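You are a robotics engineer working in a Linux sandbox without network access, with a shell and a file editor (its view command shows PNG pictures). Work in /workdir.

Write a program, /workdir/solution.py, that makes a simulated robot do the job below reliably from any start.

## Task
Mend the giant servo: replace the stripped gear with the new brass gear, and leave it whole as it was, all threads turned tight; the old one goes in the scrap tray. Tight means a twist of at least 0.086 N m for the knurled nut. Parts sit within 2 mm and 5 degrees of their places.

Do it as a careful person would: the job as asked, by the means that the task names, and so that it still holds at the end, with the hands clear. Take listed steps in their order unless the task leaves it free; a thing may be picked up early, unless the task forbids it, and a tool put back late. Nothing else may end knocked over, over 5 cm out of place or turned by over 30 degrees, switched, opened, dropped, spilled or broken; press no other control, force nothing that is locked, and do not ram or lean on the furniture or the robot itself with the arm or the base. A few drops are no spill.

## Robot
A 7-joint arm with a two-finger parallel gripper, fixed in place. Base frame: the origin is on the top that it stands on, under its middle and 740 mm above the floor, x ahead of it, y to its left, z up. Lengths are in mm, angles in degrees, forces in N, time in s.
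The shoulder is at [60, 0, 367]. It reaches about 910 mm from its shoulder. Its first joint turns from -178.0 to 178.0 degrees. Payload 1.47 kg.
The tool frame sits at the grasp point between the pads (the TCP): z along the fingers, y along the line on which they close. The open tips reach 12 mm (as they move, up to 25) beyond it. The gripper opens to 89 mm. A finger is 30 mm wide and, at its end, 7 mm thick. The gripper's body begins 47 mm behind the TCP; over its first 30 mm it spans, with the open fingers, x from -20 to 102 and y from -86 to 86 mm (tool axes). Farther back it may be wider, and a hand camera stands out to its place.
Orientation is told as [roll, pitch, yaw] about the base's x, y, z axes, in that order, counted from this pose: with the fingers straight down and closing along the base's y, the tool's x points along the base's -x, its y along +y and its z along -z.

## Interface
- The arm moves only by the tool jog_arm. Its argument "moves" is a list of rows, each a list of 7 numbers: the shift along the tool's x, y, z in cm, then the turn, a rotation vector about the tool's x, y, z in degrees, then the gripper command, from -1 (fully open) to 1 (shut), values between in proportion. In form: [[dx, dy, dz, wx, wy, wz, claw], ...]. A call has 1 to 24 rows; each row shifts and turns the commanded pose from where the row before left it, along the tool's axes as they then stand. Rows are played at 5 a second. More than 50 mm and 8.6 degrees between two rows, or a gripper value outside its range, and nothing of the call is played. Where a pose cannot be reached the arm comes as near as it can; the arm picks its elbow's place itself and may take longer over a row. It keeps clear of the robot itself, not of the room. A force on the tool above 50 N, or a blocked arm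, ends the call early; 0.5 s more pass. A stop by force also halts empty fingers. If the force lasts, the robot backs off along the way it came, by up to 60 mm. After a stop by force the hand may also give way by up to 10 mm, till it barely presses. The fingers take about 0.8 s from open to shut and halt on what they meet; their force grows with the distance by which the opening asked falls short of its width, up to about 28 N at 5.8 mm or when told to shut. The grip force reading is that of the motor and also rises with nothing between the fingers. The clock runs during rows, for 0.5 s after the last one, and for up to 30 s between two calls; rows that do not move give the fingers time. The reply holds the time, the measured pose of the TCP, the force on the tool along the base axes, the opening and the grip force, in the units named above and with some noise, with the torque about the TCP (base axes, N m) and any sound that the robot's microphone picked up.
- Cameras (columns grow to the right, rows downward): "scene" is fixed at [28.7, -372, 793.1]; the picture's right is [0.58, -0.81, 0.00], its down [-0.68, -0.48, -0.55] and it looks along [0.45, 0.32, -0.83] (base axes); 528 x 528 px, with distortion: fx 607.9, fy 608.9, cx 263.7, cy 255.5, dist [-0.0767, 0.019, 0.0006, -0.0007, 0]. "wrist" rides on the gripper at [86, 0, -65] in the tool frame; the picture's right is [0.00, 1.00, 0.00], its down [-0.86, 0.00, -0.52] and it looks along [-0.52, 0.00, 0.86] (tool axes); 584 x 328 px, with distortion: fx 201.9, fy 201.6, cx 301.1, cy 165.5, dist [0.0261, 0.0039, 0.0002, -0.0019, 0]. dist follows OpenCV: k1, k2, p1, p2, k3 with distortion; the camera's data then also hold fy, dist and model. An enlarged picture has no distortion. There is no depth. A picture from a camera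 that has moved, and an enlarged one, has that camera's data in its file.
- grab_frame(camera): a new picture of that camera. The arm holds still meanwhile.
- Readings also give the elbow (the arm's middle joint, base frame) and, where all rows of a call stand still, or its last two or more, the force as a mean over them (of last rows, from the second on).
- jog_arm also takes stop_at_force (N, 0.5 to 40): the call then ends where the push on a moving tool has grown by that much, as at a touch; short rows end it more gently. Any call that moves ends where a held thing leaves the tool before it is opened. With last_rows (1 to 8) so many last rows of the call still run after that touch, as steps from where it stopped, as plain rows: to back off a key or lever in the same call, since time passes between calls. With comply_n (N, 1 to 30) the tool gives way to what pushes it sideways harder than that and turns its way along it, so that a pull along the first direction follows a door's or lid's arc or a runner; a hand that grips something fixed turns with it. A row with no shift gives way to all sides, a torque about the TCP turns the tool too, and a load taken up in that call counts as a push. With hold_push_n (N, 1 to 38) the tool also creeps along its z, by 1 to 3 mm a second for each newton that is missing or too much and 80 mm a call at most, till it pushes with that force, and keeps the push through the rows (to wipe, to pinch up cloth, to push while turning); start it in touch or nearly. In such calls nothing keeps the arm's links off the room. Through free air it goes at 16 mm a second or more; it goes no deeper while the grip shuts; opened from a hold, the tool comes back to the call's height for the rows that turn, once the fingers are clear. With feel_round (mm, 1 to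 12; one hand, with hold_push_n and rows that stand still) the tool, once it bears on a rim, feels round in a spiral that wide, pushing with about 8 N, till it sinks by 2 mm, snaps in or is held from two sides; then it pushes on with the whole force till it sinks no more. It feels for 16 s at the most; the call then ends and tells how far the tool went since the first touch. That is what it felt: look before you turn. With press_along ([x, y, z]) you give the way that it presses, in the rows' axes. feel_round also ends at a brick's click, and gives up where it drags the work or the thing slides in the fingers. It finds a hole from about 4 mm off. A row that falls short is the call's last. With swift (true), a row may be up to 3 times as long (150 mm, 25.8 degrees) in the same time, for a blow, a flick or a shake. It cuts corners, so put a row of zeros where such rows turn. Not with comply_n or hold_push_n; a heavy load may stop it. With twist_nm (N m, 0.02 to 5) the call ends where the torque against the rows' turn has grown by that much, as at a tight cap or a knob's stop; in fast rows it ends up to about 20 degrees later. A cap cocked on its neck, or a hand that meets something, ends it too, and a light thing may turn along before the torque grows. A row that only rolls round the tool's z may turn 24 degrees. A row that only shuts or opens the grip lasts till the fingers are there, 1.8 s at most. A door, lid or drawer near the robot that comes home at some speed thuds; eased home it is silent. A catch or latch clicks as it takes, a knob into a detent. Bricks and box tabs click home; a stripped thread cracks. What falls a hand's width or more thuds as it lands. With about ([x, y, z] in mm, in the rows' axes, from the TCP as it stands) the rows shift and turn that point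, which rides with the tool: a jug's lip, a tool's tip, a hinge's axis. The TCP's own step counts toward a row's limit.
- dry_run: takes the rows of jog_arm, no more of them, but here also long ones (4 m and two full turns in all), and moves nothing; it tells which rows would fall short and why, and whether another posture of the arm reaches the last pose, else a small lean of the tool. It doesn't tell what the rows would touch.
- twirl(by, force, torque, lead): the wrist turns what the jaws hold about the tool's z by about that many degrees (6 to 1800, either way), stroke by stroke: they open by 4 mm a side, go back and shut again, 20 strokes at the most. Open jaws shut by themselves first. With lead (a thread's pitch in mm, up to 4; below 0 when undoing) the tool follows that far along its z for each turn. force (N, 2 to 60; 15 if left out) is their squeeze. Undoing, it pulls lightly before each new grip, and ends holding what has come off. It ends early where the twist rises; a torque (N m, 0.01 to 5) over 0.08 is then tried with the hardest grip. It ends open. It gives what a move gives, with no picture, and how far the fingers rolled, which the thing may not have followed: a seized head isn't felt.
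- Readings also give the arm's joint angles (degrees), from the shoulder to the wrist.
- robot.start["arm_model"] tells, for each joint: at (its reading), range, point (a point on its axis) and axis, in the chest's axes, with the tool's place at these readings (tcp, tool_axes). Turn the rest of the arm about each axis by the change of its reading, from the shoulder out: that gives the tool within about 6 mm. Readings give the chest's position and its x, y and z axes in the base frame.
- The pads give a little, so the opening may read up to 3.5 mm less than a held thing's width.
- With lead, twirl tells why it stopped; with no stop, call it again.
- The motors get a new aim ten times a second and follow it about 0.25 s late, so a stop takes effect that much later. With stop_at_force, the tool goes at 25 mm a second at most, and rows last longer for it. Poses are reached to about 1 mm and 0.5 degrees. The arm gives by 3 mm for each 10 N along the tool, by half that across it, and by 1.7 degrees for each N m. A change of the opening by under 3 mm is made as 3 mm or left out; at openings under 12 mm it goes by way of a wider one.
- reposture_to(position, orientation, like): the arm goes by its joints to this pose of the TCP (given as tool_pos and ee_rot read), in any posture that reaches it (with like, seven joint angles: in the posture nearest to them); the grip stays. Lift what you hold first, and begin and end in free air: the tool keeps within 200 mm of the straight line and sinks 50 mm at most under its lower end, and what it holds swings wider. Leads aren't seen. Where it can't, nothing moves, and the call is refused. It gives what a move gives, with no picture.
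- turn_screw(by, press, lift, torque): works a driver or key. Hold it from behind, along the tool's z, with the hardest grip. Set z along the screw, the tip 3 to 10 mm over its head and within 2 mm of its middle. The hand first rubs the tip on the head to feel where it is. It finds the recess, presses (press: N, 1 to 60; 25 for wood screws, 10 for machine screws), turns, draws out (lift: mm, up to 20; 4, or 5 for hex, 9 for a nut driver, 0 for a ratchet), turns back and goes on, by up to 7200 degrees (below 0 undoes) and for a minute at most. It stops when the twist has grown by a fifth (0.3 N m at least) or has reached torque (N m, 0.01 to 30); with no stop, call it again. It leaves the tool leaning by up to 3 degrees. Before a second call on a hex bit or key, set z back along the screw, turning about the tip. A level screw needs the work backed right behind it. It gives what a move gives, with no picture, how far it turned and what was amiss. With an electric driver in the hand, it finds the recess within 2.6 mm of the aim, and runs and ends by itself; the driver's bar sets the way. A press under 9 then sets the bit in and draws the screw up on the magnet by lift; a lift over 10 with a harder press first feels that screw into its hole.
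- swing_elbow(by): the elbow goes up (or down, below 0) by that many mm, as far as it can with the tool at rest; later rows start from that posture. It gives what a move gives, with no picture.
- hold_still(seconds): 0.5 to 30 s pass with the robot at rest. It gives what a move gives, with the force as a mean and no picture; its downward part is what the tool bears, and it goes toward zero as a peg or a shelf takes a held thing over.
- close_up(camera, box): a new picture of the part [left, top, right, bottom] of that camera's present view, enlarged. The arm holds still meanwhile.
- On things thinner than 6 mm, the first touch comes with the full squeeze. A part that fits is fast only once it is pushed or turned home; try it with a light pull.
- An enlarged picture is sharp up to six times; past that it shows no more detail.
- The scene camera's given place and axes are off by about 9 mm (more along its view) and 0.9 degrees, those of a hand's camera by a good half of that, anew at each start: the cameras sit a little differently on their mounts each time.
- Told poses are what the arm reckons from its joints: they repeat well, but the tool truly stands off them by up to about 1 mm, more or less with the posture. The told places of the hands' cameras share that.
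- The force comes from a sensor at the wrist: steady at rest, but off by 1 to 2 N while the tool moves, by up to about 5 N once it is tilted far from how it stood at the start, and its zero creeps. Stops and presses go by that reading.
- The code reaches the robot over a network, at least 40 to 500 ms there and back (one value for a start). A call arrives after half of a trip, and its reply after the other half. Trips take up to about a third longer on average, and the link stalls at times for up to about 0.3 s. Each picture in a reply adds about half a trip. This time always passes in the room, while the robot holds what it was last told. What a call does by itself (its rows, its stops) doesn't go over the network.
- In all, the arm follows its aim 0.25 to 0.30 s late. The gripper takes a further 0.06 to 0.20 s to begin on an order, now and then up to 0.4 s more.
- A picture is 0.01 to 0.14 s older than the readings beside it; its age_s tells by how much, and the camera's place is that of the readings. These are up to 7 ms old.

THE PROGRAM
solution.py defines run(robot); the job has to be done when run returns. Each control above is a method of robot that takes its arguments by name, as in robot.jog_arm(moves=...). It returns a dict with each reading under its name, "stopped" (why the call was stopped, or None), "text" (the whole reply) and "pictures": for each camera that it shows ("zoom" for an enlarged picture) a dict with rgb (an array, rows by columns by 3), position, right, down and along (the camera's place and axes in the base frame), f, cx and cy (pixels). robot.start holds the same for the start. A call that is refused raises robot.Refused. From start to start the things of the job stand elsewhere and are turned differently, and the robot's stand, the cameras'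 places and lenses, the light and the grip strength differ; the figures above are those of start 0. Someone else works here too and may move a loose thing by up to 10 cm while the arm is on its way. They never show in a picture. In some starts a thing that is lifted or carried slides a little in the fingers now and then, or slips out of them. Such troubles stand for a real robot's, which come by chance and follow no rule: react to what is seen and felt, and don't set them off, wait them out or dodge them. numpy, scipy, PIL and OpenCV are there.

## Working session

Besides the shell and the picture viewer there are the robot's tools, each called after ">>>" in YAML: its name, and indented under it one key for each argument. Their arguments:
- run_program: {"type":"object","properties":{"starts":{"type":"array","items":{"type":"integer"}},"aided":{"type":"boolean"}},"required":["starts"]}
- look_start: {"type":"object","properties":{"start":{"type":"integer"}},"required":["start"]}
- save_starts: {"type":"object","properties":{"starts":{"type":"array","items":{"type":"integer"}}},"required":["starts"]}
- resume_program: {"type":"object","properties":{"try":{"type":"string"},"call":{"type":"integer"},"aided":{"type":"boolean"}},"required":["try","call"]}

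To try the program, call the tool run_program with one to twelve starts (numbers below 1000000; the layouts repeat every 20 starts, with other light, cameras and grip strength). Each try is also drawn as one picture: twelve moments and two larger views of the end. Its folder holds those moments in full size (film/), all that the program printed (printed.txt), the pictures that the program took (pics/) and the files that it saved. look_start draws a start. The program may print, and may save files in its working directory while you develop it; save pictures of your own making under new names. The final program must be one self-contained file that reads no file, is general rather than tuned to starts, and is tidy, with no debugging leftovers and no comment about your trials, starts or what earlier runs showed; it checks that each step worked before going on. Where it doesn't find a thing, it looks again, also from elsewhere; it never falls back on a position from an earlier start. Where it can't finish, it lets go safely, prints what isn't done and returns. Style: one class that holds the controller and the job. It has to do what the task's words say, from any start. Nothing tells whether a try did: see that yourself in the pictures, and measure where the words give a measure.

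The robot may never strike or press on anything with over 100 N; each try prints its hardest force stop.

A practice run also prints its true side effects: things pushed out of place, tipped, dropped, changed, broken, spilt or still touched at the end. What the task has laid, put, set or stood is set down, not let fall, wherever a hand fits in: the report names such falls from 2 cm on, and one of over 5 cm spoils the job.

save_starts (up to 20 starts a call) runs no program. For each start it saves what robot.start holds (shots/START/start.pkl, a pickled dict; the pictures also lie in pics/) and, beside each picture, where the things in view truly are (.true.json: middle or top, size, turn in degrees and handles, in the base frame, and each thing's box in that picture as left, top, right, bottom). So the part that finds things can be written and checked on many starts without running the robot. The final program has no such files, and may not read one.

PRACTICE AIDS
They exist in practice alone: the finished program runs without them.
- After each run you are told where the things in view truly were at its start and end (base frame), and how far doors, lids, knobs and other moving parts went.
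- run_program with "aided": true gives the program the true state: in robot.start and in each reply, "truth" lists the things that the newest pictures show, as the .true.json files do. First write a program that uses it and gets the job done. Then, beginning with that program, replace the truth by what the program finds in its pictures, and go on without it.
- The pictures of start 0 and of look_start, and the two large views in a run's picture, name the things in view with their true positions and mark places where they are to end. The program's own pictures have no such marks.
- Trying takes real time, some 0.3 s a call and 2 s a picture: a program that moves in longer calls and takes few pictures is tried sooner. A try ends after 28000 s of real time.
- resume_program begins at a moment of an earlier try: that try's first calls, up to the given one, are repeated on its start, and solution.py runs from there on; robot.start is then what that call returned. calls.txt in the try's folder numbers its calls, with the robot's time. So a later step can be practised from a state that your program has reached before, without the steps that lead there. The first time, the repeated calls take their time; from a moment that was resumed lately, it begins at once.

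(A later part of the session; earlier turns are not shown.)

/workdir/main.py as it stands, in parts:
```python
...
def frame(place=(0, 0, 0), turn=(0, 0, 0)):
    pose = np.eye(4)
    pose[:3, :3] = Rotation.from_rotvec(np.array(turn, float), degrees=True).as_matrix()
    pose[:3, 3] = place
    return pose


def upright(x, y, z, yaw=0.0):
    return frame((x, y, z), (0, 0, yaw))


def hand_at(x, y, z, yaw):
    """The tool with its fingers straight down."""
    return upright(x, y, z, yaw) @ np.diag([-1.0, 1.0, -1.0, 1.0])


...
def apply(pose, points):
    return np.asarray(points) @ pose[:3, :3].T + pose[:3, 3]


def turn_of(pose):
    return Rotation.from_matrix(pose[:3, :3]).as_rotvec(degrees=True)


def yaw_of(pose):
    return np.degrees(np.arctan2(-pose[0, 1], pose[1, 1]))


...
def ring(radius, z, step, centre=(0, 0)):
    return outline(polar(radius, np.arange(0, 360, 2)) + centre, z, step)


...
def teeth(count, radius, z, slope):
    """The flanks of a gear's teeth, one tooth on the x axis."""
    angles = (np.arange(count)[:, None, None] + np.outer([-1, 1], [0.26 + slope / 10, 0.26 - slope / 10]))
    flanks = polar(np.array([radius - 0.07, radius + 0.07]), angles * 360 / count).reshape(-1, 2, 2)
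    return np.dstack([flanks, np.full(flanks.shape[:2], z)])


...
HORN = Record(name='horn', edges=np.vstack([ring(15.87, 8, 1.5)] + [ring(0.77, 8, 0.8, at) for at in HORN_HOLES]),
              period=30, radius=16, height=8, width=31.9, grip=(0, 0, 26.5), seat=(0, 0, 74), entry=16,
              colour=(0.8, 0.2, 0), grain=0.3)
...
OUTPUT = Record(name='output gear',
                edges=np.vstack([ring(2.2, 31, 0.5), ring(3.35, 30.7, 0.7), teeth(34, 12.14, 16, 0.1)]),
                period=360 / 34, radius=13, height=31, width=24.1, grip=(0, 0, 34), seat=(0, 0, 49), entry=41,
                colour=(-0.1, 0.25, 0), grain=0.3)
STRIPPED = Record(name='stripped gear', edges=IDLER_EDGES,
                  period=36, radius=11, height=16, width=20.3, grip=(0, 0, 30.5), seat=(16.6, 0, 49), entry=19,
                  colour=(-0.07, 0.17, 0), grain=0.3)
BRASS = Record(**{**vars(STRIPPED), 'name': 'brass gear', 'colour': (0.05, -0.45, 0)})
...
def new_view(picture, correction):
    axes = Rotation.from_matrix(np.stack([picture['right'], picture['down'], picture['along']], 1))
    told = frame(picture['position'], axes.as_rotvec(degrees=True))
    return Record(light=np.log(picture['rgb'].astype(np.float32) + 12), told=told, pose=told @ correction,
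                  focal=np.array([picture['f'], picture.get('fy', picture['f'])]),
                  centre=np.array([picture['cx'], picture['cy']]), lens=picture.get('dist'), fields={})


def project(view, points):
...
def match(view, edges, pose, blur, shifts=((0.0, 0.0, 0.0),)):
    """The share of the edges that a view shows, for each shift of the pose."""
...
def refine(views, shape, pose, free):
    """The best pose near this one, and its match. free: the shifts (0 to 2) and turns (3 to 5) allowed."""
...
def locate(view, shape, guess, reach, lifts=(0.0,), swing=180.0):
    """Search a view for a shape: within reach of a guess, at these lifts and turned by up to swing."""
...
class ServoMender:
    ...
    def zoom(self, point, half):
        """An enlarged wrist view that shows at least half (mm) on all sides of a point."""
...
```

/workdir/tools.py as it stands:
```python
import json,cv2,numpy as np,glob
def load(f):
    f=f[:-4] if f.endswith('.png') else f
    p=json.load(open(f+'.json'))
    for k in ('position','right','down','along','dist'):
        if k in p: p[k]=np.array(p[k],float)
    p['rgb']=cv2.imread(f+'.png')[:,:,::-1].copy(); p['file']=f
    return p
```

```bash
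cd /workdir && python3 - <<'E'
import json,glob,numpy as np
for s in range(20):
    T={}
    for f in glob.glob(f'shots/{s}/**/*.true.json',recursive=True):
        d=json.load(open(f))
        d=d if isinstance(d,list) else d.get('things',d)
        for t in d:
            if isinstance(t,dict) and 'centre' in t: T[t['name']]=t
    def r(n):
        if n not in T: return '%-28s'%'-'
        c=T[n]['centre']; return '%-28s'%('%s r%d y%d'%([int(v) for v in c],np.hypot(c[0],c[1]),T[n].get('yaw',0)))
    print(s,r('knurled nut'),r('brass gear'),r('scrap tray'),r('small battery light'))
E
```

```text
0 [414, -52, 87] r417 y0       [246, -122, 16] r274 y138    [325, 40, 13] r327 y178      -                           
1 [464, -102, 87] r475 y0      [507, -7, 8] r507 y156       [480, 98, 13] r489 y0        -                           
2 [400, 397, 87] r563 y45      [235, 342, 8] r414 y104      [369, 502, 13] r623 y62      -                           
3 [414, -152, 87] r441 y0      [345, -299, 8] r456 y-89     [430, 48, 13] r432 y0        -                           
4 [414, -2, 87] r414 y0        [234, -74, 8] r245 y33       [430, 198, 13] r473 y0       [730, 18, 50] r730 y98      
5 [414, -102, 87] r426 y0      [495, -21, 8] r495 y-89      [430, 98, 13] r441 y0        -                           
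6 [614, 48, 87] r615 y0        [569, -91, 8] r576 y-110     -                            -                           
7 [414, -52, 87] r417 y0       [556, 78, 8] r561 y-132      -                            -                           
8 [464, -152, 87] r488 y0      [267, -202, 16] r334 y47     [385, -59, 13] r389 y-177    -                           
9 [414, -152, 87] r441 y0      [475, -26, 8] r475 y154      [430, 48, 13] r432 y0        [730, -132, 50] r741 y98    
10 [514, -52, 87] r516 y0       [357, -148, 8] r386 y-98     [530, 148, 13] r550 y0       -                           
11 [414, -52, 87] r417 y0       [456, -125, 8] r472 y158     [430, 148, 13] r454 y0       [730, -32, 50] r730 y98     
12 [464, -202, 87] r506 y0      [424, -286, 8] r511 y-145    [480, -2, 13] r480 y0        -                           
13 [48, -614, 87] r615 y-90     [-45, -590, 8] r591 y96      -                            -                           
14 [468, -400, 87] r615 y-45    [319, -353, 8] r475 y177     -                            -                           
15 [414, -52, 87] r417 y0       [394, -144, 8] r419 y-145    -                            -                           
16 [414, -202, 87] r460 y0      [457, -111, 8] r470 y-84     [430, -2, 13] r430 y0        [730, -182, 50] r752 y98    
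17 [364, -152, 87] r394 y0      [401, -116, 14] r417 y150    [380, 48, 13] r383 y0        [680, -132, 50] r692 y98    
18 [464, -152, 87] r488 y0      [541, -172, 14] r567 y-160   -                            -                           
19 [364, -152, 87] r394 y0      [379, -54, 8] r382 y127      [380, 48, 13] r383 y0        [680, -132, 50] r692 y98    
```

```bash
cd /workdir && cat > logs.py <<'E'
# parse a run's log: every close_up with its file, the note after it, tool pose, truth and final calibration
import re,glob,numpy as np,builtins
builtins.note=lambda *a:None
import main
from tools import load
def parse(run):
    files={'close_up':sorted(glob.glob(f'runs/{run}/pics/*zoom.png')),'grab_frame':[f for f in sorted(glob.glob(f'runs/{run}/pics/*wrist.png'))]}
    out=[];truth={};n=0;fix=None;tool=None;cur=None;servo=None
    for l in open(f'runs/{run}/log.txt'):
        m=re.match(r'\s+T (.*?) \[(.*?)\] (\S+) (\S+)',l)
        if m: truth[m[1]]=([float(v) for v in m[2].split(',')],float(m[3]),float(m[4])); continue
        m=re.match(r'\s+#(\d+) close_up',l)
        if m:
            cur=dict(file=files['close_up'][n] if n<len(files['close_up']) else None,call=int(m[1]),notes=[],tool=tool,truth=dict(truth),run=run); n+=1; out.append(cur); continue
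        m=re.match(r'\s+#(\d+) \S+ jog \d+ (\{.*?\})? ?\[(.*?)\] \[(.*?)\]',l)
        if m: tool=[float(v) for v in (m[3]+','+m[4]).split(',')]
        if l.startswith('    #'): cur=None; continue
        if l.startswith('calib'): fix=[float(v) for v in re.search(r'\[(.*?)\]',l)[1].split(',')]
        if l.startswith('servo '): servo=[float(v) for v in re.findall(r'-?\d+\.\d+',l)[:4]]
        if cur is not None: cur['notes'].append(l.strip()); cur['truth']=dict(truth)
    for o in out: o['fix']=fix; o['servo']=servo
    return out
def view(o):
    return main.new_view(load(o['file']),main.frame(o['fix'][:3],o['fix'][3:6]))
E
ls runs/019_start5/pics | head -30; ls runs/019_start5/pics/*zoom.png | wc -l; grep -c close_up runs/019_start5/log.txt
python3 - <<'E'
import sys; sys.path.insert(0,'/workdir')
from logs import *
for o in parse('019_start5'): print(o['file'][-12:],o['call'],o['tool'],o['notes'][0][:90] if o['notes'] else '')
E
```

```text
000_scene.json
000_scene.png
000_wrist.json
000_wrist.png
004_zoom.json
004_zoom.png
005_zoom.json
005_zoom.png
007_wrist.json
007_wrist.png
009_wrist.json
009_wrist.png
011_wrist.json
011_wrist.png
014_zoom.json
014_zoom.png
016_zoom.json
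016_zoom.png
018_zoom.json
018_zoom.png
021_zoom.json
021_zoom.png
023_zoom.json
023_zoom.png
025_zoom.json
025_zoom.png
029_zoom.json
029_zoom.png
086_zoom.json
086_zoom.png
45
45
004_zoom.png 3 [426.9, -106.6, 301.4, 0.2, 0.0, 16.0] horn [414.96 -100.90 80.00 | -0.3 t0.0] 0.752
005_zoom.png 4 [426.9, -106.6, 301.4, 0.2, 0.0, 16.0] housing [414.89 -100.79 0.00 | -0.4 t0.0] 0.774
014_zoom.png 11 [414.7, -101.2, 174.7, 0.0, 0.1, 179.3] sight [412.71 -101.66 74.00 | -0.5 t0.0] 0.718
016_zoom.png 13 [415.1, -101.8, 122.4, -0.1, 0.1, 179.8] sight [414.83 -101.06 74.00 | -0.3 t0.0] 0.695
018_zoom.png 15 [415.0, -101.9, 122.5, -0.2, 0.0, 79.8] sight [413.51 -101.74 74.00 | -0.2 t0.0] 0.686
021_zoom.png 17 [415.1, -101.4, 122.7, 0.1, -0.1, -80.0] sight [413.43 -101.52 74.00 | -0.3 t0.0] 0.738
023_zoom.png 19 [414.9, -101.3, 123.1, 0.0, 0.1, 179.7] sight [413.25 -101.74 74.00 | -0.2 t0.0] 0.723
025_zoom.png 21 [414.1, -102.3, 175.1, 0.0, 0.2, 179.7] servo [413.64 -101.54 0.00 | -0.2 t0.0] 0.603
029_zoom.png 24 [413.8, -101.6, 127.2, 0.3, -0.2, 179.9] on servo knurled nut [414.51 -101.84 83.00 | -0.2 t0.0] 0.846 rel [0.87 -0.30 1.00 | 0.0 t
086_zoom.png 68 [412.9, -101.0, 140.3, 0.1, 0.1, -64.7] in hand knurled nut was [0.54, 0.0, 27.7] now [-3.98, 0.45, 27.7] yaw 0.000 0.594 full [-3
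098_zoom.png 78 [414.1, -101.5, 127.9, 0.0, -0.5, 179.8] on servo horn [413.19 -101.67 73.40 | 0.0 t0.0] 0.897 rel [-0.45 -0.13 -0.60 | 0.0 t0.0]
105_zoom.png 84 [412.3, -101.7, 140.1, 0.1, 0.3, 179.8] in hand horn was [0.95, 0.0, 26.4] now [1.27, 0.4, 26.41] yaw 0.814 0.765 full [1.28, 0.3,
117_zoom.png 94 [430.4, -101.8, 128.2, 0.0, -0.1, 179.9] on servo gear cover [413.03 -101.88 45.00 | 0.1 t0.0] 0.638 rel [-0.60 -0.34 -1.00 | 0.3 t
124_zoom.png 100 [429.9, -101.7, 140.3, -0.2, 0.2, 179.7] in hand gear cover was [-15.52, 0.0, 34.77] now [-15.0, 0.52, 34.78] yaw -0.117 0.532 full
135_zoom.png 110 [413.8, -101.2, 127.6, 0.2, -0.2, 179.9] on servo output gear [414.12 -101.64 49.20 | 4.8 t0.0] 0.722 rel [0.48 -0.09 0.20 | 5.0 t0
142_zoom.png 116 [412.4, -101.2, 140.4, 0.0, 0.0, 179.9] in hand output gear was [0.88, 0.0, 34.0] now [2.05, 0.42, 34.0] yaw -0.213 0.579 full [2.
153_zoom.png 126 [430.4, -101.6, 127.9, -0.5, 0.0, 179.8] on servo stripped gear [431.09 -101.82 48.80 | 16.3 t0.0] 0.409 rel [0.85 -0.21 -0.20 | 16
160_zoom.png 132 [429.8, -101.7, 139.9, 0.2, -0.1, 179.8] in hand stripped gear was [0.14, 0.0, 30.8] now [1.09, 0.24, 30.8] yaw 18.704 0.294 full [
173_zoom.png 144 [394.4, 121.5, 139.9, 0.2, 0.1, 150.5] in tray [426.61 98.00 4.00 | -69.7 t0.0] 0.384
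175_zoom.png 146 [494.5, -23.7, 140.3, 0.2, -0.4, 105.4] find brass gear [494.22 -20.41 0.00 | -0.1 t0.0] 0.591
180_zoom.png 150 [494.0, -20.9, 53.5, 0.0, 0.2, 127.0] near [494.81 -21.15 0.00 | -0.1 t0.0] 0.470 both [494.10 -20.10 -0.83 | -0.1 t0.0] 0.449
186_zoom.png 156 [494.3, -21.3, 139.7, -0.1, -0.3, 127.6] in hand brass gear was [0.24, 0.0, 30.4] now [0.55, 0.39, 30.4] yaw 3.181 0.367 full [2.16
189_zoom.png 159 [430.7, -101.9, 128.5, 0.1, -0.6, 177.0] in hand brass gear was [0.55, 0.39, 30.4] now [1.28, 0.41, 30.39] yaw 21.063 0.357 full [5
199_zoom.png 167 [431.3, -102.4, 128.2, -0.3, -0.2, 176.8] on servo brass gear [431.28 -101.99 49.20 | 1.2 t0.0] 0.653 rel [0.89 -0.66 0.20 | -15.2 t
202_zoom.png 170 [552.6, 6.0, 139.3, 0.2, 0.0, 131.8] find output gear [551.59 6.05 0.00 | 4.4 t0.0] 0.996
206_zoom.png 174 [551.4, 5.8, 68.4, -0.1, -0.1, 137.4] near [551.67 5.85 0.00 | 4.3 t0.0] 0.885 both [551.50 6.09 -0.31 | 4.3 t0.0] 0.908
213_zoom.png 180 [550.5, 5.9, 140.1, 0.1, 0.1, 137.3] in hand output gear was [0.13, 0.0, 34.1] now [2.36, 0.55, 34.11] yaw -0.289 0.616 full [2
216_zoom.png 183 [411.6, -100.8, 132.5, 0.2, 0.0, -179.3] in hand output gear was [2.36, 0.55, 34.11] now [2.37, 0.56, 34.11] yaw 0.094 0.578 full [
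225_zoom.png 191 [411.6, -101.5, 127.3, -0.1, 0.6, -179.3] on servo output gear [414.07 -101.53 49.60 | 11.5 t0.0] 0.721 rel [0.43 -0.02 0.60 | 6.7 t
228_zoom.png 194 [298.7, 5.9, 140.8, 0.0, 0.3, 135.5] find gear cover [282.09 6.68 0.00 | 0.0 t0.0] 0.967
233_zoom.png 198 [298.8, 5.9, 64.6, 0.2, 0.3, 179.8] near [282.97 6.70 0.00 | -0.2 t0.0] 0.658 both [281.86 6.78 -0.86 | -0.1 t0.0] 0.836
239_zoom.png 204 [299.7, 6.1, 139.2, 0.2, 0.1, -179.8] in hand gear cover was [-16.7, 0.0, 35.67] now [-16.79, 0.34, 35.67] yaw 0.378 0.527 full 
242_zoom.png 207 [428.4, -101.5, 134.3, 0.2, 0.2, 179.8] in hand gear cover was [-16.79, 0.34, 35.67] now [-16.85, 0.32, 35.67] yaw 0.003 0.571 ful
249_zoom.png 213 [430.1, -101.6, 127.9, -0.1, 0.2, 179.7] on servo gear cover [412.85 -101.57 45.80 | -0.1 t0.0] 0.653 rel [-0.79 -0.02 -0.20 | 0.2 
254_zoom.png 218 [438.3, -102.0, 127.4, -0.1, 0.2, 179.7] on servo gear cover [412.48 -101.70 45.40 | -0.0 t0.0] 0.490 rel [-1.16 -0.16 -0.60 | 0.2 
258_zoom.png 221 [539.2, -66.7, 139.8, -0.1, -0.1, 179.6] find horn [537.29 -66.56 0.00 | 0.5 t0.0] 0.886
262_zoom.png 225 [536.8, -66.5, 45.5, 0.2, -0.1, -179.6] near [538.09 -66.28 0.00 | 0.6 t0.0] 0.912 both [536.81 -66.46 -1.32 | 0.6 t0.0] 0.628
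268_zoom.png 231 [536.7, -65.6, 140.2, -0.5, 0.1, 179.8] in hand horn was [0.14, 0.0, 26.5] now [1.05, 0.41, 26.5] yaw -0.093 0.772 full [1.07, 0.4
271_zoom.png 234 [412.4, -101.9, 124.6, -0.5, 0.3, 179.3] in hand horn was [1.05, 0.41, 26.5] now [1.04, 0.44, 26.5] yaw 0.048 0.776 full [1.05, 0.4
280_zoom.png 242 [412.7, -101.5, 127.9, -0.7, -0.2, 179.4] on servo horn [413.64 -101.48 74.20 | 0.1 t0.0] 0.897 rel [-0.00 0.06 0.20 | 0.1 t0.0]
283_zoom.png 245 [523.0, -149.1, 138.9, -0.2, -0.1, -90.3] find knurled nut [526.28 -146.33 7.00 | -0.2 t0.0] 0.874
287_zoom.png 249 [525.6, -149.5, 49.3, 0.2, -0.1, 179.8] near [526.18 -149.00 0.00 | -0.2 t0.0] 0.971 both [526.51 -149.08 0.44 | -0.4 t0.0] 0.809
294_zoom.png 255 [525.7, -149.5, 140.0, 0.0, -0.2, 179.7] in hand knurled nut was [0.03, 0.0, 27.3] now [0.88, 0.34, 27.3] yaw 0.000 0.933 full [0.8
297_zoom.png 258 [412.1, -101.7, 125.1, 0.4, -0.3, 179.7] in hand knurled nut was [0.88, 0.34, 27.3] now [0.87, 0.34, 27.3] yaw 0.000 0.992 full [0.
455_zoom.png 409 [413.5, -101.9, 127.7, -0.1, 0.4, 100.6] on servo knurled nut [413.26 -102.31 82.60 | -0.2 t0.0] 0.805 rel [-0.38 -0.77 0.60 | 0.0 
```

```bash
cd /workdir && cat > t6.py <<'E'
from logs import *
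from main import *
import sys
np.set_printoptions(suppress=True,precision=2,linewidth=170)
for run in ('019_start5','019_start2','019_start4','019_start1'):
    print('==',run)
    for o in parse(run):
        n=o['notes'][0] if o['notes'] else ''
        v=None
        num=[float(x) for x in re.findall(r'-?\d+\.\d+',n)]
        if n.startswith(('sight','on servo horn','find horn','horn')):
            g=upright(*num[:4])
        elif n.startswith('in hand horn'):
            v=view(o); tool=hand_at(*o['tool'][:3],o['tool'][5]); g=upright(*apply(tool,num[3:6]),o['truth']['round servo horn'][1])
        elif n.startswith('near') and 'round servo horn' in o['truth'] and np.hypot(*(np.array(o['truth']['round servo horn'][0][:2])-num[:2]))<3:
            g=upright(*num[:4])
        else: continue
        v=v or view(o)
        if not n.startswith(('in hand','near','find')): g=upright(*o['servo'][:2],74,num[3])
        if n.startswith('find'): g[2,3]=0
        p,s=locate(v,HORN,g,2.5,(0,),15)
        f,s2=refine([v],HORN,p,range(6)); f3,s3=refine([v],HORN,p,(0,1,2,5))
        print(n[:14].ljust(14),'tool',np.array(o['tool']),'fixed z',p[:3,3],'%.2f'%s,'free z',f3[:3,3],'%.2f'%s3,'6dof',f[:3,3],turn_of(f@upright(0,0,0,-yaw_of(f)))[:2],'%.2f'%s2)
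E
python3 t6.py
```

```text
== 019_start5
horn [414.96 - tool [ 426.9 -106.6  301.4    0.2    0.    16. ] fixed z [ 414.31 -101.62   74.  ] 0.76 free z [ 413.8  -101.82   75.96] 0.79 6dof [ 413.05 -102.24   78.05] [-1.6   1.51] 0.79
sight [412.71  tool [ 414.7 -101.2  174.7    0.     0.1  179.3] fixed z [ 413.49 -101.82   74.  ] 0.83 free z [ 413.55 -101.82   74.12] 0.83 6dof [ 413.56 -101.79   74.12] [ 0.15 -0.03] 0.83
sight [414.83  tool [ 415.1 -101.8  122.4   -0.1    0.1  179.8] fixed z [ 413.93 -101.52   74.  ] 0.72 free z [ 413.82 -101.52   73.87] 0.73 6dof [ 413.95 -101.53   73.98] [-0.06 -0.2 ] 0.73
sight [413.51  tool [ 415.  -101.9  122.5   -0.2    0.    79.8] fixed z [ 413.7  -101.49   74.  ] 0.70 free z [ 413.66 -101.81   74.4 ] 0.71 6dof [ 413.72 -101.52   74.1 ] [ 0.28 -0.14] 0.71
sight [413.43  tool [ 415.1 -101.4  122.7    0.1   -0.1  -80. ] fixed z [ 413.54 -101.46   74.  ] 0.74 free z [ 413.53 -101.42   74.04] 0.74 6dof [ 413.53 -101.4    74.06] [ 0.02 -0.02] 0.74
sight [413.25  tool [ 414.9 -101.3  123.1    0.     0.1  179.7] fixed z [ 413.34 -101.7    74.  ] 0.73 free z [ 413.17 -101.71   73.77] 0.73 6dof [ 413.39 -101.7    73.99] [ 0.06 -0.3 ] 0.73
on servo horn  tool [ 414.1 -101.5  127.9    0.    -0.5  179.8] fixed z [ 413.67 -101.69   74.  ] 0.91 free z [ 413.5  -101.68   73.79] 0.92 6dof [ 413.64 -101.69   73.94] [-0.07 -0.17] 0.91
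in hand horn w tool [ 412.3 -101.7  140.1    0.1    0.3  179.8] fixed z [ 412.76 -101.78  113.69] 0.77 free z [ 412.84 -101.77  113.78] 0.78 6dof [ 412.84 -101.69  113.77] [0.68 0.03] 0.81
find horn [537 tool [539.2 -66.7 139.8  -0.1  -0.1 179.6] fixed z [537.29 -66.56   0.  ] 0.89 free z [537.68 -66.58   0.85] 0.90 6dof [537.96 -66.56   1.28] [ 0.11 -0.7 ] 0.91
near [538.09 - tool [ 536.8  -66.5   45.5    0.2   -0.1 -179.6] fixed z [538.09 -66.28   0.  ] 0.91 free z [538.33 -66.28   0.29] 0.92 6dof [538.24 -66.28   0.17] [-0.03 -0.01] 0.92
in hand horn w tool [536.7 -65.6 140.2  -0.5   0.1 179.8] fixed z [537.14 -65.2  113.7 ] 0.78 free z [537.12 -65.19 113.69] 0.78 6dof [537.15 -65.2  113.7 ] [-0.09 -0.05] 0.78
in hand horn w tool [ 412.4 -101.9  124.6   -0.5    0.3  179.3] fixed z [ 412.69 -101.14   98.1 ] 0.74 free z [ 412.2  -101.14   97.61] 0.78 6dof [ 412.2  -101.15   97.62] [-0.09 -0.05] 0.78
on servo horn  tool [ 412.7 -101.5  127.9   -0.7   -0.2  179.4] fixed z [ 413.48 -101.48   74.  ] 0.92 free z [ 413.32 -101.46   73.78] 0.93 6dof [ 413.3  -101.45   73.76] [ 0.07 -0.02] 0.93
== 019_start2
horn [395.82 3 tool [408.6 394.8 300.4   0.    0.1   0. ] fixed z [399.96 397.53  74.  ] 0.73 free z [399.49 397.5   75.62] 0.75 6dof [399.78 397.59  74.82] [ 0.62 -0.51] 0.75
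sight [401.68  tool [ 395.9  398.2  174.4    0.1   -0.1 -135.1] fixed z [399.42 397.    74.  ] 0.85 free z [399.44 397.03  74.07] 0.85 6dof [399.43 397.    74.01] [-0.07 -0.06] 0.85
sight [399.20  tool [ 399.3  396.8  121.9   -0.1   -0.1 -135.3] fixed z [399.25 397.42  74.  ] 0.77 free z [399.21 397.38  73.92] 0.78 6dof [399.23 397.42  73.98] [0.05 0.04] 0.78
sight [399.20  tool [399.7 397.2 122.9  -0.2  -0.2 124.2] fixed z [399.1  397.41  74.  ] 0.72 free z [399.27 397.16  74.42] 0.74 6dof [399.19 397.27  74.28] [0.09 0.14] 0.74
sight [399.18  tool [400.1 397.  122.4  -0.1   0.  -35.2] fixed z [399.27 397.23  74.  ] 0.74 free z [399.38 397.16  73.84] 0.75 6dof [399.25 397.26  73.98] [0.23 0.17] 0.75
sight [399.56  tool [ 399.8  396.8  122.1   -0.2    0.  -135.5] fixed z [399.52 397.66  74.  ] 0.76 free z [399.45 397.59  73.88] 0.76 6dof [399.43 397.57  73.84] [0.01 0.02] 0.76
on servo horn  tool [ 399.5  396.6  127.9   -0.3   -0.1 -135.3] fixed z [399.19 397.29  74.  ] 0.95 free z [399.22 397.31  74.05] 0.95 6dof [399.2  397.33  74.05] [0.12 0.12] 0.95
in hand horn w tool [ 399.4  397.2  140.     0.3    0.1 -135.3] fixed z [399.16 397.49 113.2 ] 0.83 free z [398.95 397.31 112.92] 0.84 6dof [399.17 397.55 113.2 ] [0.43 0.03] 0.85
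== 019_start4
horn [411.12 - tool [410.3  -4.7 300.3   0.   -0.1  29.5] fixed z [413.69  -0.63  74.  ] 0.64 free z [413.05  -1.01  76.23] 0.67 6dof [412.51  -1.48  77.9 ] [-1.59  0.42] 0.67
sight [416.96  tool [409.3  -2.6 174.2  -0.1   0.1 179.7] fixed z [413.24  -0.67  74.  ] 0.82 free z [413.36  -0.67  74.24] 0.83 6dof [413.34  -0.64  74.21] [ 0.22 -0.04] 0.83
sight [414.27  tool [ 414.5   -0.2  122.3    0.     0.2 -179.8] fixed z [413.75  -0.7   74.  ] 0.72 free z [413.72  -0.7   73.97] 0.72 6dof [413.76  -0.67  74.  ] [ 0.23 -0.05] 0.72
sight [413.81  tool [414.1  -0.7 122.1  -0.1  -0.2  79.9] fixed z [413.46  -1.43  74.  ] 0.73 free z [413.46  -1.44  74.02] 0.73 6dof [413.46  -1.43  74.  ] [-0.02  0.02] 0.73
sight [414.52  tool [414.3  -0.3 122.3   0.3  -0.1 -79.8] fixed z [414.23  -1.4   74.  ] 0.72 free z [414.21  -1.3   74.13] 0.72 6dof [414.23  -1.23  74.16] [ 0.24 -0.2 ] 0.72
sight [413.96  tool [414.   -0.6 121.9   0.1   0.2 179.9] fixed z [413.93  -0.82  74.  ] 0.74 free z [413.95  -0.82  74.03] 0.74 6dof [413.96  -0.8   74.03] [ 0.1  -0.06] 0.74
on servo horn  tool [ 414.4   -0.4  128.     0.1   -0.3 -178.9] fixed z [413.76  -0.73  74.  ] 0.91 free z [413.8   -0.73  74.05] 0.91 6dof [413.74  -0.71  74.01] [0.13 0.2 ] 0.92
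in hand horn w tool [ 413.4   -0.8  141.1    0.4    0.1 -179.3] fixed z [413.17  -1.54 114.41] 0.84 free z [412.88  -1.55 114.12] 0.86 6dof [413.2   -1.54 114.4 ] [-0.05 -0.17] 0.85
== 019_start1
horn [465.64 - tool [ 455.4 -102.4  299.8    0.     0.1   17.4] fixed z [ 463.87 -102.02   74.  ] 0.68 free z [ 463.14 -102.21   76.25] 0.71 6dof [ 461.77 -102.38   79.43] [0.82 2.47] 0.69
sight [460.69  tool [ 467.6 -103.4  175.3   -0.1    0.  -180. ] fixed z [ 462.7  -102.12   74.  ] 0.79 free z [ 462.88 -102.13   74.33] 0.80 6dof [ 462.99 -102.12   74.48] [ 0.09 -0.16] 0.80
sight [464.32  tool [ 463.3 -102.   121.8    0.     0.1 -179.9] fixed z [ 463.38 -102.13   74.  ] 0.74 free z [ 463.43 -102.13   74.07] 0.74 6dof [ 463.38 -102.12   74.02] [0.06 0.03] 0.74
sight [463.40  tool [ 463.5 -102.3  122.3   -0.1    0.3   79.7] fixed z [ 463.29 -102.13   74.  ] 0.70 free z [ 463.25 -102.33   74.26] 0.71 6dof [ 463.28 -102.18   74.11] [0.2  0.04] 0.71
sight [463.21  tool [ 463.7 -103.   122.1    0.2    0.   -80. ] fixed z [ 463.23 -102.12   74.  ] 0.69 free z [ 463.26 -102.33   73.7 ] 0.70 6dof [ 463.25 -102.14   73.9 ] [ 0.31 -0.13] 0.71
sight [463.27  tool [ 463.6 -102.7  121.7    0.1    0.1  179.7] fixed z [ 463.29 -102.18   74.  ] 0.73 free z [ 463.26 -102.19   73.95] 0.73 6dof [ 463.31 -102.16   74.01] [ 0.17 -0.12] 0.73
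on servo horn  tool [ 463.6 -102.   128.4   -0.1   -0.1  179.7] fixed z [ 463.15 -102.17   74.  ] 0.92 free z [ 463.2  -102.17   74.06] 0.92 6dof [ 463.15 -102.17   74.  ] [-0.01  0.09] 0.92
in hand horn w tool [ 463.2 -102.9  140.4    0.4    0.2  179.7] fixed z [ 462.75 -102.81  113.8 ] 0.77 free z [ 462.47 -102.8   113.51] 0.78 6dof [ 462.15 -102.93  113.21] [-1.08  0.36] 0.86
```

```bash
cd /workdir && cat > ov.py <<'E'
from logs import *
from main import *
def draw(v,edges,pose,k=2,img=None,col=(0,255,255),crop=None):
    if img is None:
        img=np.clip(np.exp(v.light)-12,0,255).astype(np.uint8)[:,:,::-1]
        img=cv2.resize(img,None,fx=k,fy=k,interpolation=cv2.INTER_CUBIC)
    for p in project(v,apply(pose,edges.mean(1))):
        cv2.circle(img,tuple(int(round(x*16)) for x in ((p+0.5)*k-0.5)),14,col,-1,cv2.LINE_AA,4)
    return img
def crop(img,f=0.62):
    h,w=img.shape[:2]; a=int(w*(1-f)/2); return img[:,a:w-a]
if __name__=='__main__':
    L={o['file'][-12:-9]:o for o in parse('019_start5')}
    ims=[]
    for key,part in (('189',BRASS),('160',STRIPPED),('216',OUTPUT),('199',BRASS),('153',STRIPPED),('135',OUTPUT)):
        o=L[key]; v=view(o); n=o['notes'][0]; num=[float(x) for x in re.findall(r'-?\d+\.\d+',n)]
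        if n.startswith('in hand'):
            tool=hand_at(*o['tool'][:3],o['tool'][5]); g=upright(*apply(tool,num[3:6]),o['truth'][part.name][1])
        else: g=upright(*num[:4])
        p,s=locate(v,part,g,1.5); print(key,s,p[:3,3],v.light.shape)
        ims.append(crop(draw(v,part.edges,p)))
    cv2.imwrite('my/ov.png',np.vstack([np.hstack(ims[:3]),np.hstack(ims[3:])]))
E
python3 ov.py
```

```text
189 0.3461698128432249 [ 430.69568493 -101.87821585   98.11      ] (327, 584, 3)
160 0.2878138296794271 [ 430.42954978 -100.86924613  109.1       ] (327, 584, 3)
216 0.5961823249751851 [ 413.05801071 -100.73374505   98.39      ] (327, 584, 3)
199 0.6531415652389854 [ 431.28049837 -101.9865773    49.2       ] (327, 584, 3)
153 0.408561827727197 [ 431.09264233 -101.82367323   48.8       ] (327, 584, 3)
135 0.7220593317443412 [ 414.1133463  -101.64229299   49.2       ] (327, 584, 3)
```

View /workdir/my/ov.png

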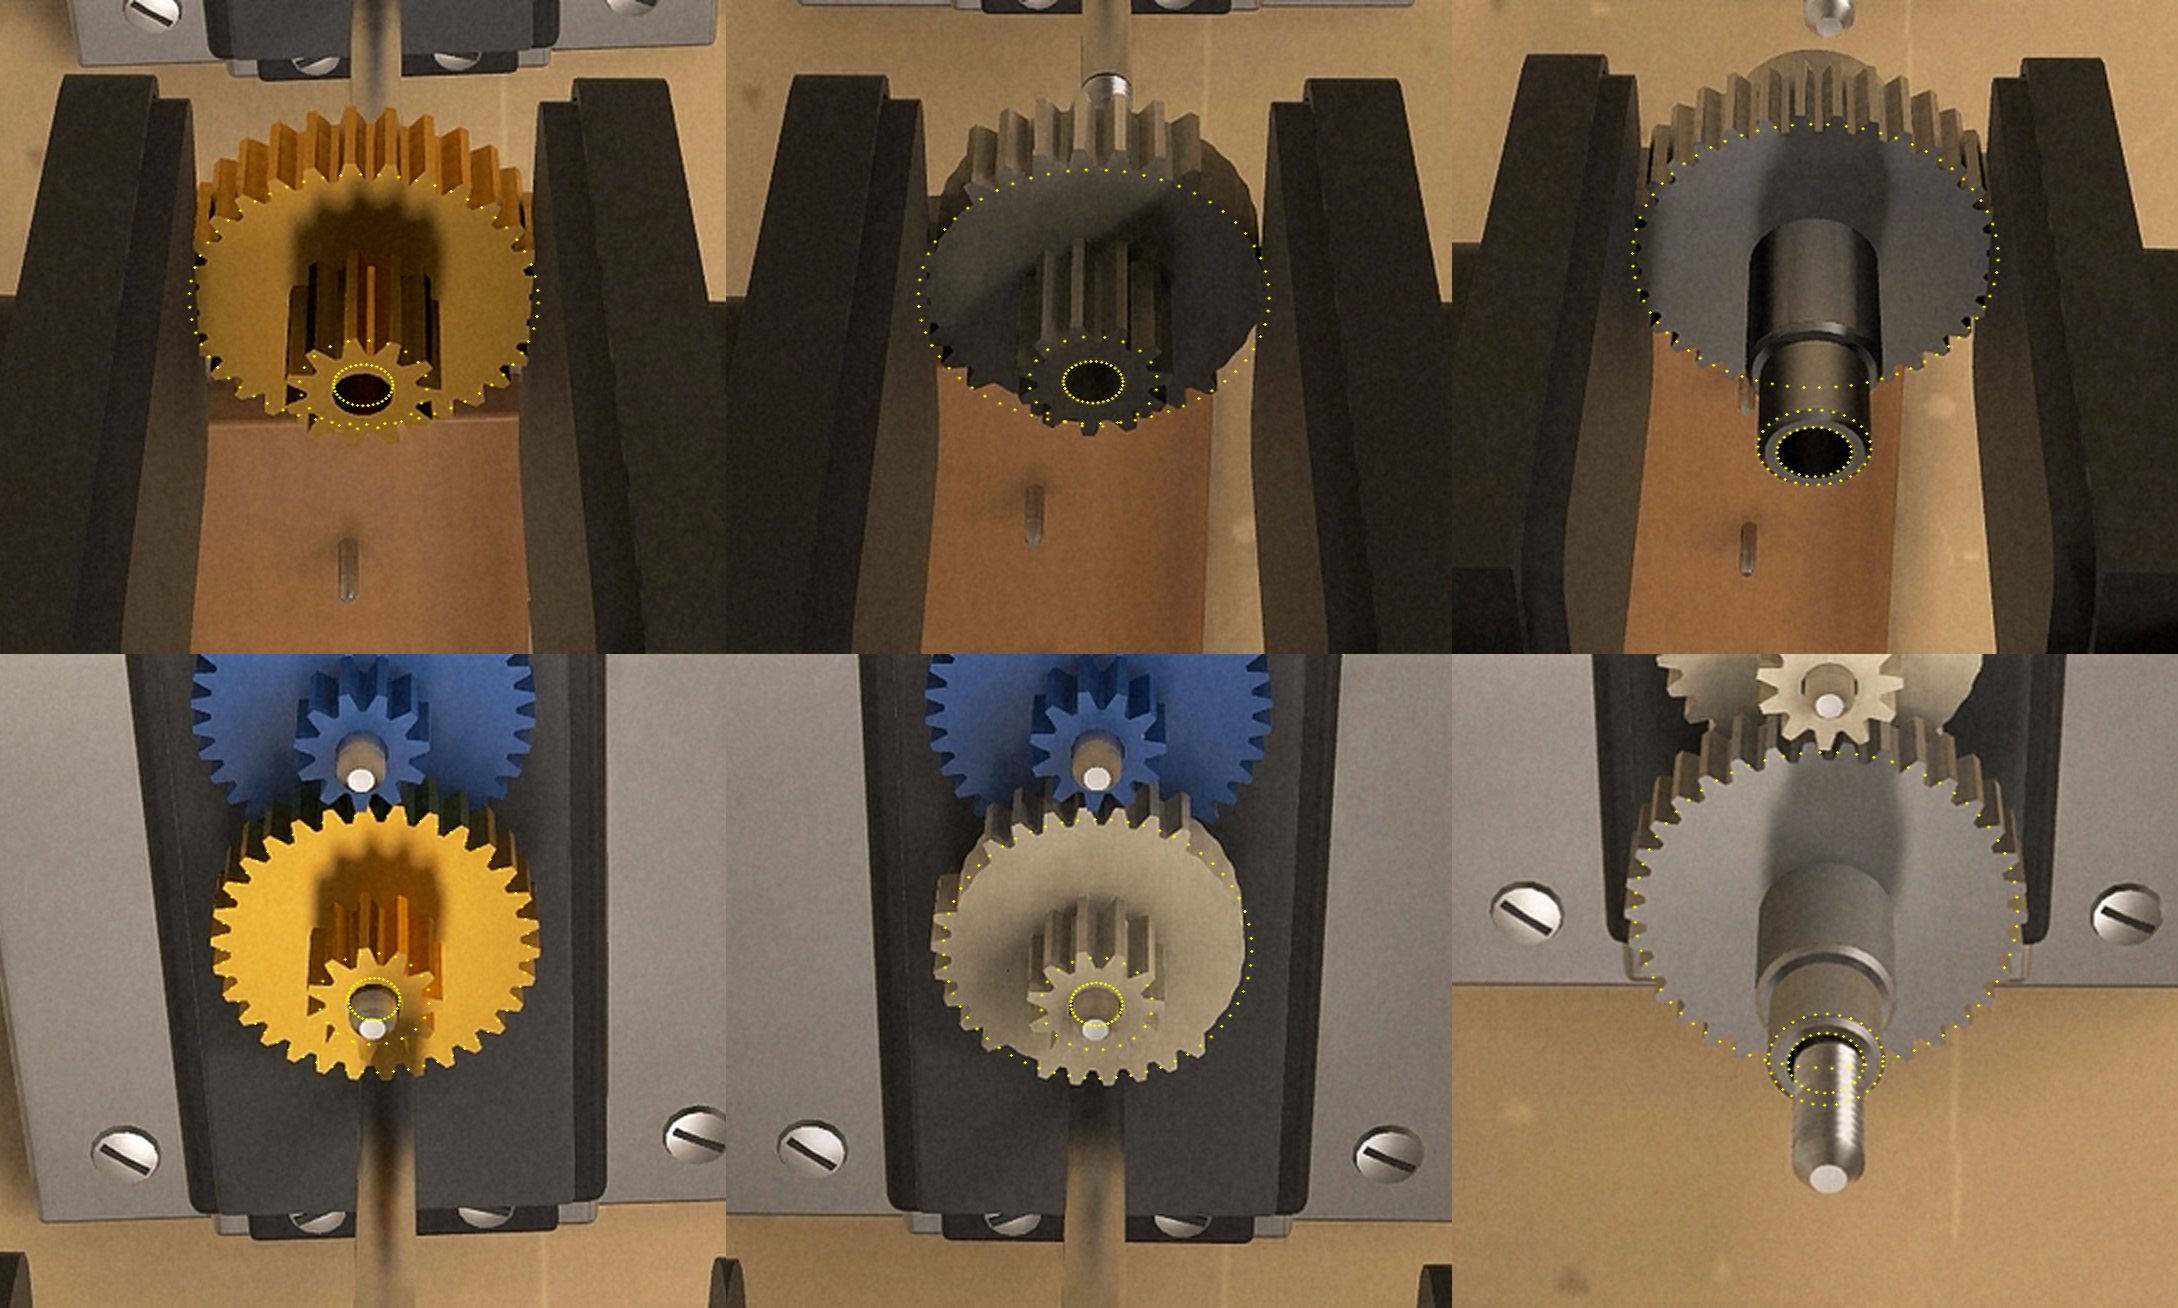

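```bash
cd /workdir && cat > t7.py <<'E'
from ov import *
np.set_printoptions(suppress=True,precision=2,linewidth=170)
def best(v,edges,g,reach=2.0,period=0,radius=5):
    sh=Record(edges=edges,period=period,radius=radius,height=16,grain=0.15)
    return locate(v,sh,g,reach)
for run,keys in (('019_start5',('189','199','180','153','160')),('019_start2',None)):
    for o in parse(run):
        n=o['notes'][0] if o['notes'] else ''
        if not ('brass' in n or 'on servo stripped' in n): continue
        v=view(o); num=[float(x) for x in re.findall(r'-?\d+\.\d+',n)]
        if n.startswith('in hand'):
            tool=hand_at(*o['tool'][:3],o['tool'][5]); g=upright(*apply(tool,num[3:6]),0)
        else: g=upright(*num[:4])
        if n.startswith('on servo'): g[2,3]=49
        print(o['file'][-12:],n[:22])
        res=[]
        for cnt in (10,11,12,13):
            for r in (3.4,3.7,4.0):
                p,s=best(v,teeth(cnt,r,16,0.1),g,2,360/cnt,4); res.append((s,cnt,r,p))
        res.sort(key=lambda e:-e[0]); s,cnt,r,pp=res[0]; print('  pinion',[(round(a,2),b,c) for a,b,c,_ in res[:3]],pp[:3,3],'yaw',round(yaw_of(pp),1))
        res=[]
        for r in (9.9,10.05,10.2,10.35):
            p,s=best(v,teeth(30,r,10,0.1),g,2,12,10); res.append((s,r,p))
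        res.sort(key=lambda e:-e[0]); s,r,p=res[0]
        c=v.pose[:3,3]; top=apply(p,(0,0,10)); d=top-c; t=((pp[:2,3]-c[:2])@d[:2])/(d[:2]@d[:2])
        print('  wheel',[(round(a,2),b) for a,b,_ in res[:3]],p[:3,3],'yaw',round(yaw_of(p),1),'-> z',round((c+t*d)[2]-g[2,3],2))
        res=[(best(v,ring(r,16,0.3),pp,0.5)[1],r) for r in (1.45,1.55,1.65,1.75)]; print('  bore',np.array(res).T)
E
python3 t7.py
```

```text
153_zoom.png on servo stripped gear
  pinion [(np.float64(0.69), 11, 3.7), (np.float64(0.57), 10, 3.4), (np.float64(0.57), 11, 3.4)] [ 430.87 -101.8    49.  ] yaw 12.4
  wheel [(np.float64(0.55), 10.35), (np.float64(0.55), 10.2), (np.float64(0.46), 10.05)] [ 431.34 -101.79   49.  ] yaw 16.5 -> z 9.27
  bore [[0.48 0.5  0.54 0.56]
 [1.45 1.55 1.65 1.75]]
175_zoom.png find brass gear [494.2
  pinion [(np.float64(0.58), 11, 3.7), (np.float64(0.57), 10, 3.4), (np.float64(0.55), 10, 3.7)] [494.27 -20.16   0.  ] yaw 21.1
  wheel [(np.float64(0.61), 10.2), (np.float64(0.58), 10.05), (np.float64(0.56), 10.35)] [494.31 -20.52   0.  ] yaw -0.1 -> z 9.24
  bore [[0.83 0.99 1.03 0.92]
 [1.45 1.55 1.65 1.75]]
186_zoom.png in hand brass gear was
  pinion [(np.float64(0.89), 11, 3.7), (np.float64(0.68), 11, 4.0), (np.float64(0.61), 11, 3.4)] [494.37 -21.06 109.3 ] yaw -11.1
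  wheel [(np.float64(0.37), 10.2), (np.float64(0.36), 10.35), (np.float64(0.33), 10.05)] [494.85 -21.7  109.3 ] yaw -0.1 -> z 9.23
  bore [[0.7  0.92 1.03 0.87]
 [1.45 1.55 1.65 1.75]]
189_zoom.png in hand brass gear was
  pinion [(np.float64(0.91), 11, 3.7), (np.float64(0.69), 11, 4.0), (np.float64(0.66), 11, 3.4)] [ 429.98 -101.8    98.11] yaw 5.9
  wheel [(np.float64(0.58), 10.2), (np.float64(0.57), 10.35), (np.float64(0.52), 10.05)] [ 430.74 -101.89   98.11] yaw 1.3 -> z 9.26
  bore [[0.73 0.96 1.   0.79]
 [1.45 1.55 1.65 1.75]]
199_zoom.png on servo brass gear [4
  pinion [(np.float64(0.79), 11, 3.7), (np.float64(0.63), 10, 3.4), (np.float64(0.61), 11, 3.4)] [ 430.69 -101.95   49.  ] yaw 5.3
  wheel [(np.float64(1.0), 10.35), (np.float64(1.0), 10.2), (np.float64(0.9), 10.05)] [ 431.19 -101.99   49.  ] yaw 1.1 -> z 9.25
  bore [[0.65 0.65 0.71 0.73]
 [1.45 1.55 1.65 1.75]]
176_zoom.png on servo stripped gear
  pinion [(np.float64(0.78), 11, 3.7), (np.float64(0.59), 11, 3.4), (np.float64(0.58), 11, 4.0)] [411.42 409.3   49.  ] yaw 24.7
  wheel [(np.float64(0.58), 10.35), (np.float64(0.56), 10.2), (np.float64(0.45), 10.05)] [411.74 409.65  49.  ] yaw 25.4 -> z 9.26
  bore [[0.44 0.45 0.51 0.62]
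 [1.45 1.55 1.65 1.75]]
223_zoom.png find brass gear [233.5
  pinion [(np.float64(0.78), 11, 3.7), (np.float64(0.61), 11, 3.4), (np.float64(0.6), 11, 4.0)] [233.4  342.33   0.  ] yaw -14.5
  wheel [(np.float64(0.6), 10.2), (np.float64(0.59), 10.35), (np.float64(0.53), 10.05)] [233.71 342.36   0.  ] yaw -11.5 -> z 9.3
  bore [[0.83 0.99 1.02 0.9 ]
 [1.45 1.55 1.65 1.75]]
234_zoom.png in hand brass gear was
  pinion [(np.float64(0.94), 11, 3.7), (np.float64(0.76), 11, 3.4), (np.float64(0.66), 11, 4.0)] [234.25 340.88 109.4 ] yaw -14.8
  wheel [(np.float64(0.49), 10.2), (np.float64(0.48), 10.05), (np.float64(0.42), 10.35)] [234.75 340.47 109.4 ] yaw 0.5 -> z 9.35
  bore [[0.74 0.97 1.04 0.83]
 [1.45 1.55 1.65 1.75]]
237_zoom.png in hand brass gear was
  pinion [(np.float64(0.99), 11, 3.7), (np.float64(0.79), 11, 3.4), (np.float64(0.64), 11, 4.0)] [410.29 408.34  98.8 ] yaw 22.4
  wheel [(np.float64(0.52), 10.05), (np.float64(0.5), 10.2), (np.float64(0.46), 9.9)] [410.94 408.69  98.8 ] yaw -1.6 -> z 9.26
  bore [[0.78 1.   0.98 0.72]
 [1.45 1.55 1.65 1.75]]
246_zoom.png on servo brass gear [4
  pinion [(np.float64(0.89), 11, 3.7), (np.float64(0.68), 11, 3.4), (np.float64(0.63), 11, 4.0)] [411.59 409.31  49.  ] yaw 24.5
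  wheel [(np.float64(0.93), 10.35), (np.float64(0.92), 10.2), (np.float64(0.81), 10.05)] [411.96 409.62  49.  ] yaw 24.4 -> z 9.25
  bore [[0.88 0.83 0.69 0.76]
 [1.45 1.55 1.65 1.75]]
```

```bash
cd /workdir && cat > t8.py <<'E'
from ov import *
np.set_printoptions(suppress=True,precision=2,linewidth=170)
def best(v,edges,g,reach=2.0,period=0,radius=5):
    sh=Record(edges=edges,period=period,radius=radius,height=16,grain=0.15)
    return locate(v,sh,g,reach)
for run in ('019_start5','019_start2','019_start1'):
    for o in parse(run):
        n=o['notes'][0] if o['notes'] else ''
        if not ('output' in n): continue
        v=view(o); num=[float(x) for x in re.findall(r'-?\d+\.\d+',n)]
        if n.startswith('in hand'):
            tool=hand_at(*o['tool'][:3],o['tool'][5]); g=upright(*apply(tool,num[3:6]),0)
        else: g=upright(*num[:4])
        if n.startswith('on servo'): g[2,3]=49
        if n.startswith('find') and (num[-1]<0.4 or num[0]>503.3 and run[-1]=='2'): continue
        print(o['file'][-12:],n[:22])
        res=sorted([(*best(v,ring(r,31,0.3),g,2)[::-1],r) for r in (2.1,2.2,2.3,2.4)],key=lambda e:-e[0]); s,pp,r=res[0]
        print('  bore',[(round(float(a),2),c) for a,b,c in res],pp[:3,3])
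        def zof(p,z):
            c=v.pose[:3,3]; top=apply(p,(0,0,z)); d=top-c; t=((pp[:2,3]-c[:2])@d[:2])/(d[:2]@d[:2]); return round((c+t*d)[2]-g[2,3],2)
        res=sorted([(*best(v,teeth(34,r,16,0.1),g,2,360/34,12)[::-1],r) for r in (11.9,12.05,12.2,12.35)],key=lambda e:-e[0]); s,p,r=res[0]
        print('  wheel',[(round(float(a),2),c) for a,b,c in res],p[:3,3],'-> z',zof(p,16))
        res=sorted([(*best(v,ring(r,31,0.3),pp,0.4)[::-1],r) for r in (2.9,3.0,3.1,3.2,3.3,3.4)],key=lambda e:-e[0]); s,p,r=res[0]
        print('  rim',[(round(float(a),2),c) for a,b,c in res],zof(p,31))
E
python3 t8.py
```

```text
135_zoom.png on servo output gear [
  bore [(0.55, 2.1), (0.53, 2.2), (0.51, 2.3), (0.49, 2.4)] [ 413.87 -101.49   49.  ]
  wheel [(0.85, 12.05), (0.83, 12.2), (0.76, 11.9), (0.73, 12.35)] [ 414.02 -101.65   49.  ] -> z 15.78
  rim [(0.69, 3.3), (0.68, 3.2), (0.65, 3.4), (0.56, 2.9), (0.55, 3.1), (0.52, 3.0)] 30.65
142_zoom.png in hand output gear wa
  bore [(1.06, 2.2), (0.95, 2.3), (0.93, 2.1), (0.81, 2.4)] [ 413.58 -100.91  106.4 ]
  wheel [(0.43, 12.05), (0.41, 11.9), (0.39, 12.2), (0.33, 12.35)] [ 413.82 -100.95  106.4 ] -> z 15.76
  rim [(0.94, 2.9), (0.93, 3.0), (0.8, 3.1), (0.69, 3.3), (0.68, 3.4), (0.64, 3.2)] 30.98
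202_zoom.png find output gear [551.
  bore [(1.04, 2.2), (1.01, 2.3), (0.9, 2.1), (0.87, 2.4)] [551.51   6.12   0.  ]
  wheel [(1.02, 12.2), (0.98, 12.05), (0.95, 12.35), (0.81, 11.9)] [551.65   6.02   0.  ] -> z 15.63
  rim [(1.05, 3.2), (1.05, 3.3), (1.01, 3.1), (1.01, 3.4), (0.95, 3.0), (0.85, 2.9)] 30.56
213_zoom.png in hand output gear wa
  bore [(1.05, 2.2), (0.99, 2.3), (0.86, 2.1), (0.78, 2.4)] [551.34   4.61 105.99]
  wheel [(0.48, 12.2), (0.47, 12.05), (0.43, 12.35), (0.4, 11.9)] [551.61   4.6  105.99] -> z 15.81
  rim [(0.88, 3.0), (0.86, 2.9), (0.76, 3.3), (0.76, 3.1), (0.75, 3.4), (0.65, 3.2)] 31.03
216_zoom.png in hand output gear wa
  bore [(1.04, 2.2), (0.92, 2.3), (0.92, 2.1), (0.75, 2.4)] [ 412.97 -100.76   98.39]
  wheel [(0.44, 12.05), (0.42, 11.9), (0.41, 12.2), (0.36, 12.35)] [ 413.15 -100.64   98.39] -> z 15.82
  rim [(0.88, 3.0), (0.85, 2.9), (0.77, 3.1), (0.67, 3.3), (0.66, 3.4), (0.63, 3.2)] 31.04
225_zoom.png on servo output gear [
  bore [(0.54, 2.1), (0.52, 2.4), (0.48, 2.2), (0.46, 2.3)] [ 413.6  -101.36   49.  ]
  wheel [(0.86, 12.05), (0.85, 12.2), (0.77, 11.9), (0.74, 12.35)] [ 413.73 -101.52   49.  ] -> z 15.8
  rim [(0.74, 3.3), (0.73, 3.2), (0.7, 3.4), (0.65, 3.0), (0.63, 3.1), (0.59, 2.9)] 30.7
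158_zoom.png on servo output gear [
  bore [(0.52, 2.1), (0.51, 2.2), (0.48, 2.4), (0.47, 2.3)] [399.13 397.6   49.  ]
  wheel [(0.85, 12.05), (0.84, 12.2), (0.74, 11.9), (0.72, 12.35)] [399.21 397.63  49.  ] -> z 15.89
  rim [(0.64, 3.1), (0.64, 3.0), (0.62, 3.3), (0.6, 2.9), (0.6, 3.2), (0.58, 3.4)] 31.36
165_zoom.png in hand output gear wa
  bore [(1.04, 2.2), (0.94, 2.1), (0.92, 2.3), (0.74, 2.4)] [398.82 398.2  106.09]
  wheel [(0.46, 12.05), (0.44, 12.2), (0.42, 11.9), (0.37, 12.35)] [398.95 398.38 106.09] -> z 15.79
  rim [(0.93, 3.0), (0.86, 2.9), (0.83, 3.1), (0.69, 3.4), (0.68, 3.2), (0.67, 3.3)] 31.03
249_zoom.png find output gear [428.
  bore [(1.06, 2.2), (1.0, 2.3), (0.92, 2.1), (0.81, 2.4)] [428.67 579.95   0.  ]
  wheel [(0.99, 12.2), (0.97, 12.35), (0.91, 12.05), (0.72, 11.9)] [428.72 579.86   0.  ] -> z 15.77
  rim [(0.97, 3.3), (0.96, 3.2), (0.93, 3.4), (0.92, 3.1), (0.87, 3.0), (0.8, 2.9)] 30.55
135_zoom.png on servo output gear [
  bore [(0.64, 2.2), (0.61, 2.1), (0.6, 2.3), (0.51, 2.4)] [ 463.38 -102.11   49.  ]
  wheel [(0.88, 12.2), (0.85, 12.05), (0.81, 12.35), (0.72, 11.9)] [ 463.51 -102.11   49.  ] -> z 15.8
  rim [(0.6, 3.0), (0.59, 3.2), (0.57, 3.3), (0.54, 2.9), (0.54, 3.1), (0.52, 3.4)] 31.05
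142_zoom.png in hand output gear wa
  bore [(1.02, 2.2), (1.01, 2.1), (0.81, 2.3), (0.71, 2.4)] [ 463.75 -102.34  105.8 ]
  wheel [(0.5, 12.05), (0.48, 11.9), (0.46, 12.2), (0.38, 12.35)] [ 463.92 -102.34  105.8 ] -> z 15.82
  rim [(0.99, 3.0), (0.93, 2.9), (0.9, 3.1), (0.74, 3.3), (0.72, 3.4), (0.71, 3.2)] 31.04
```

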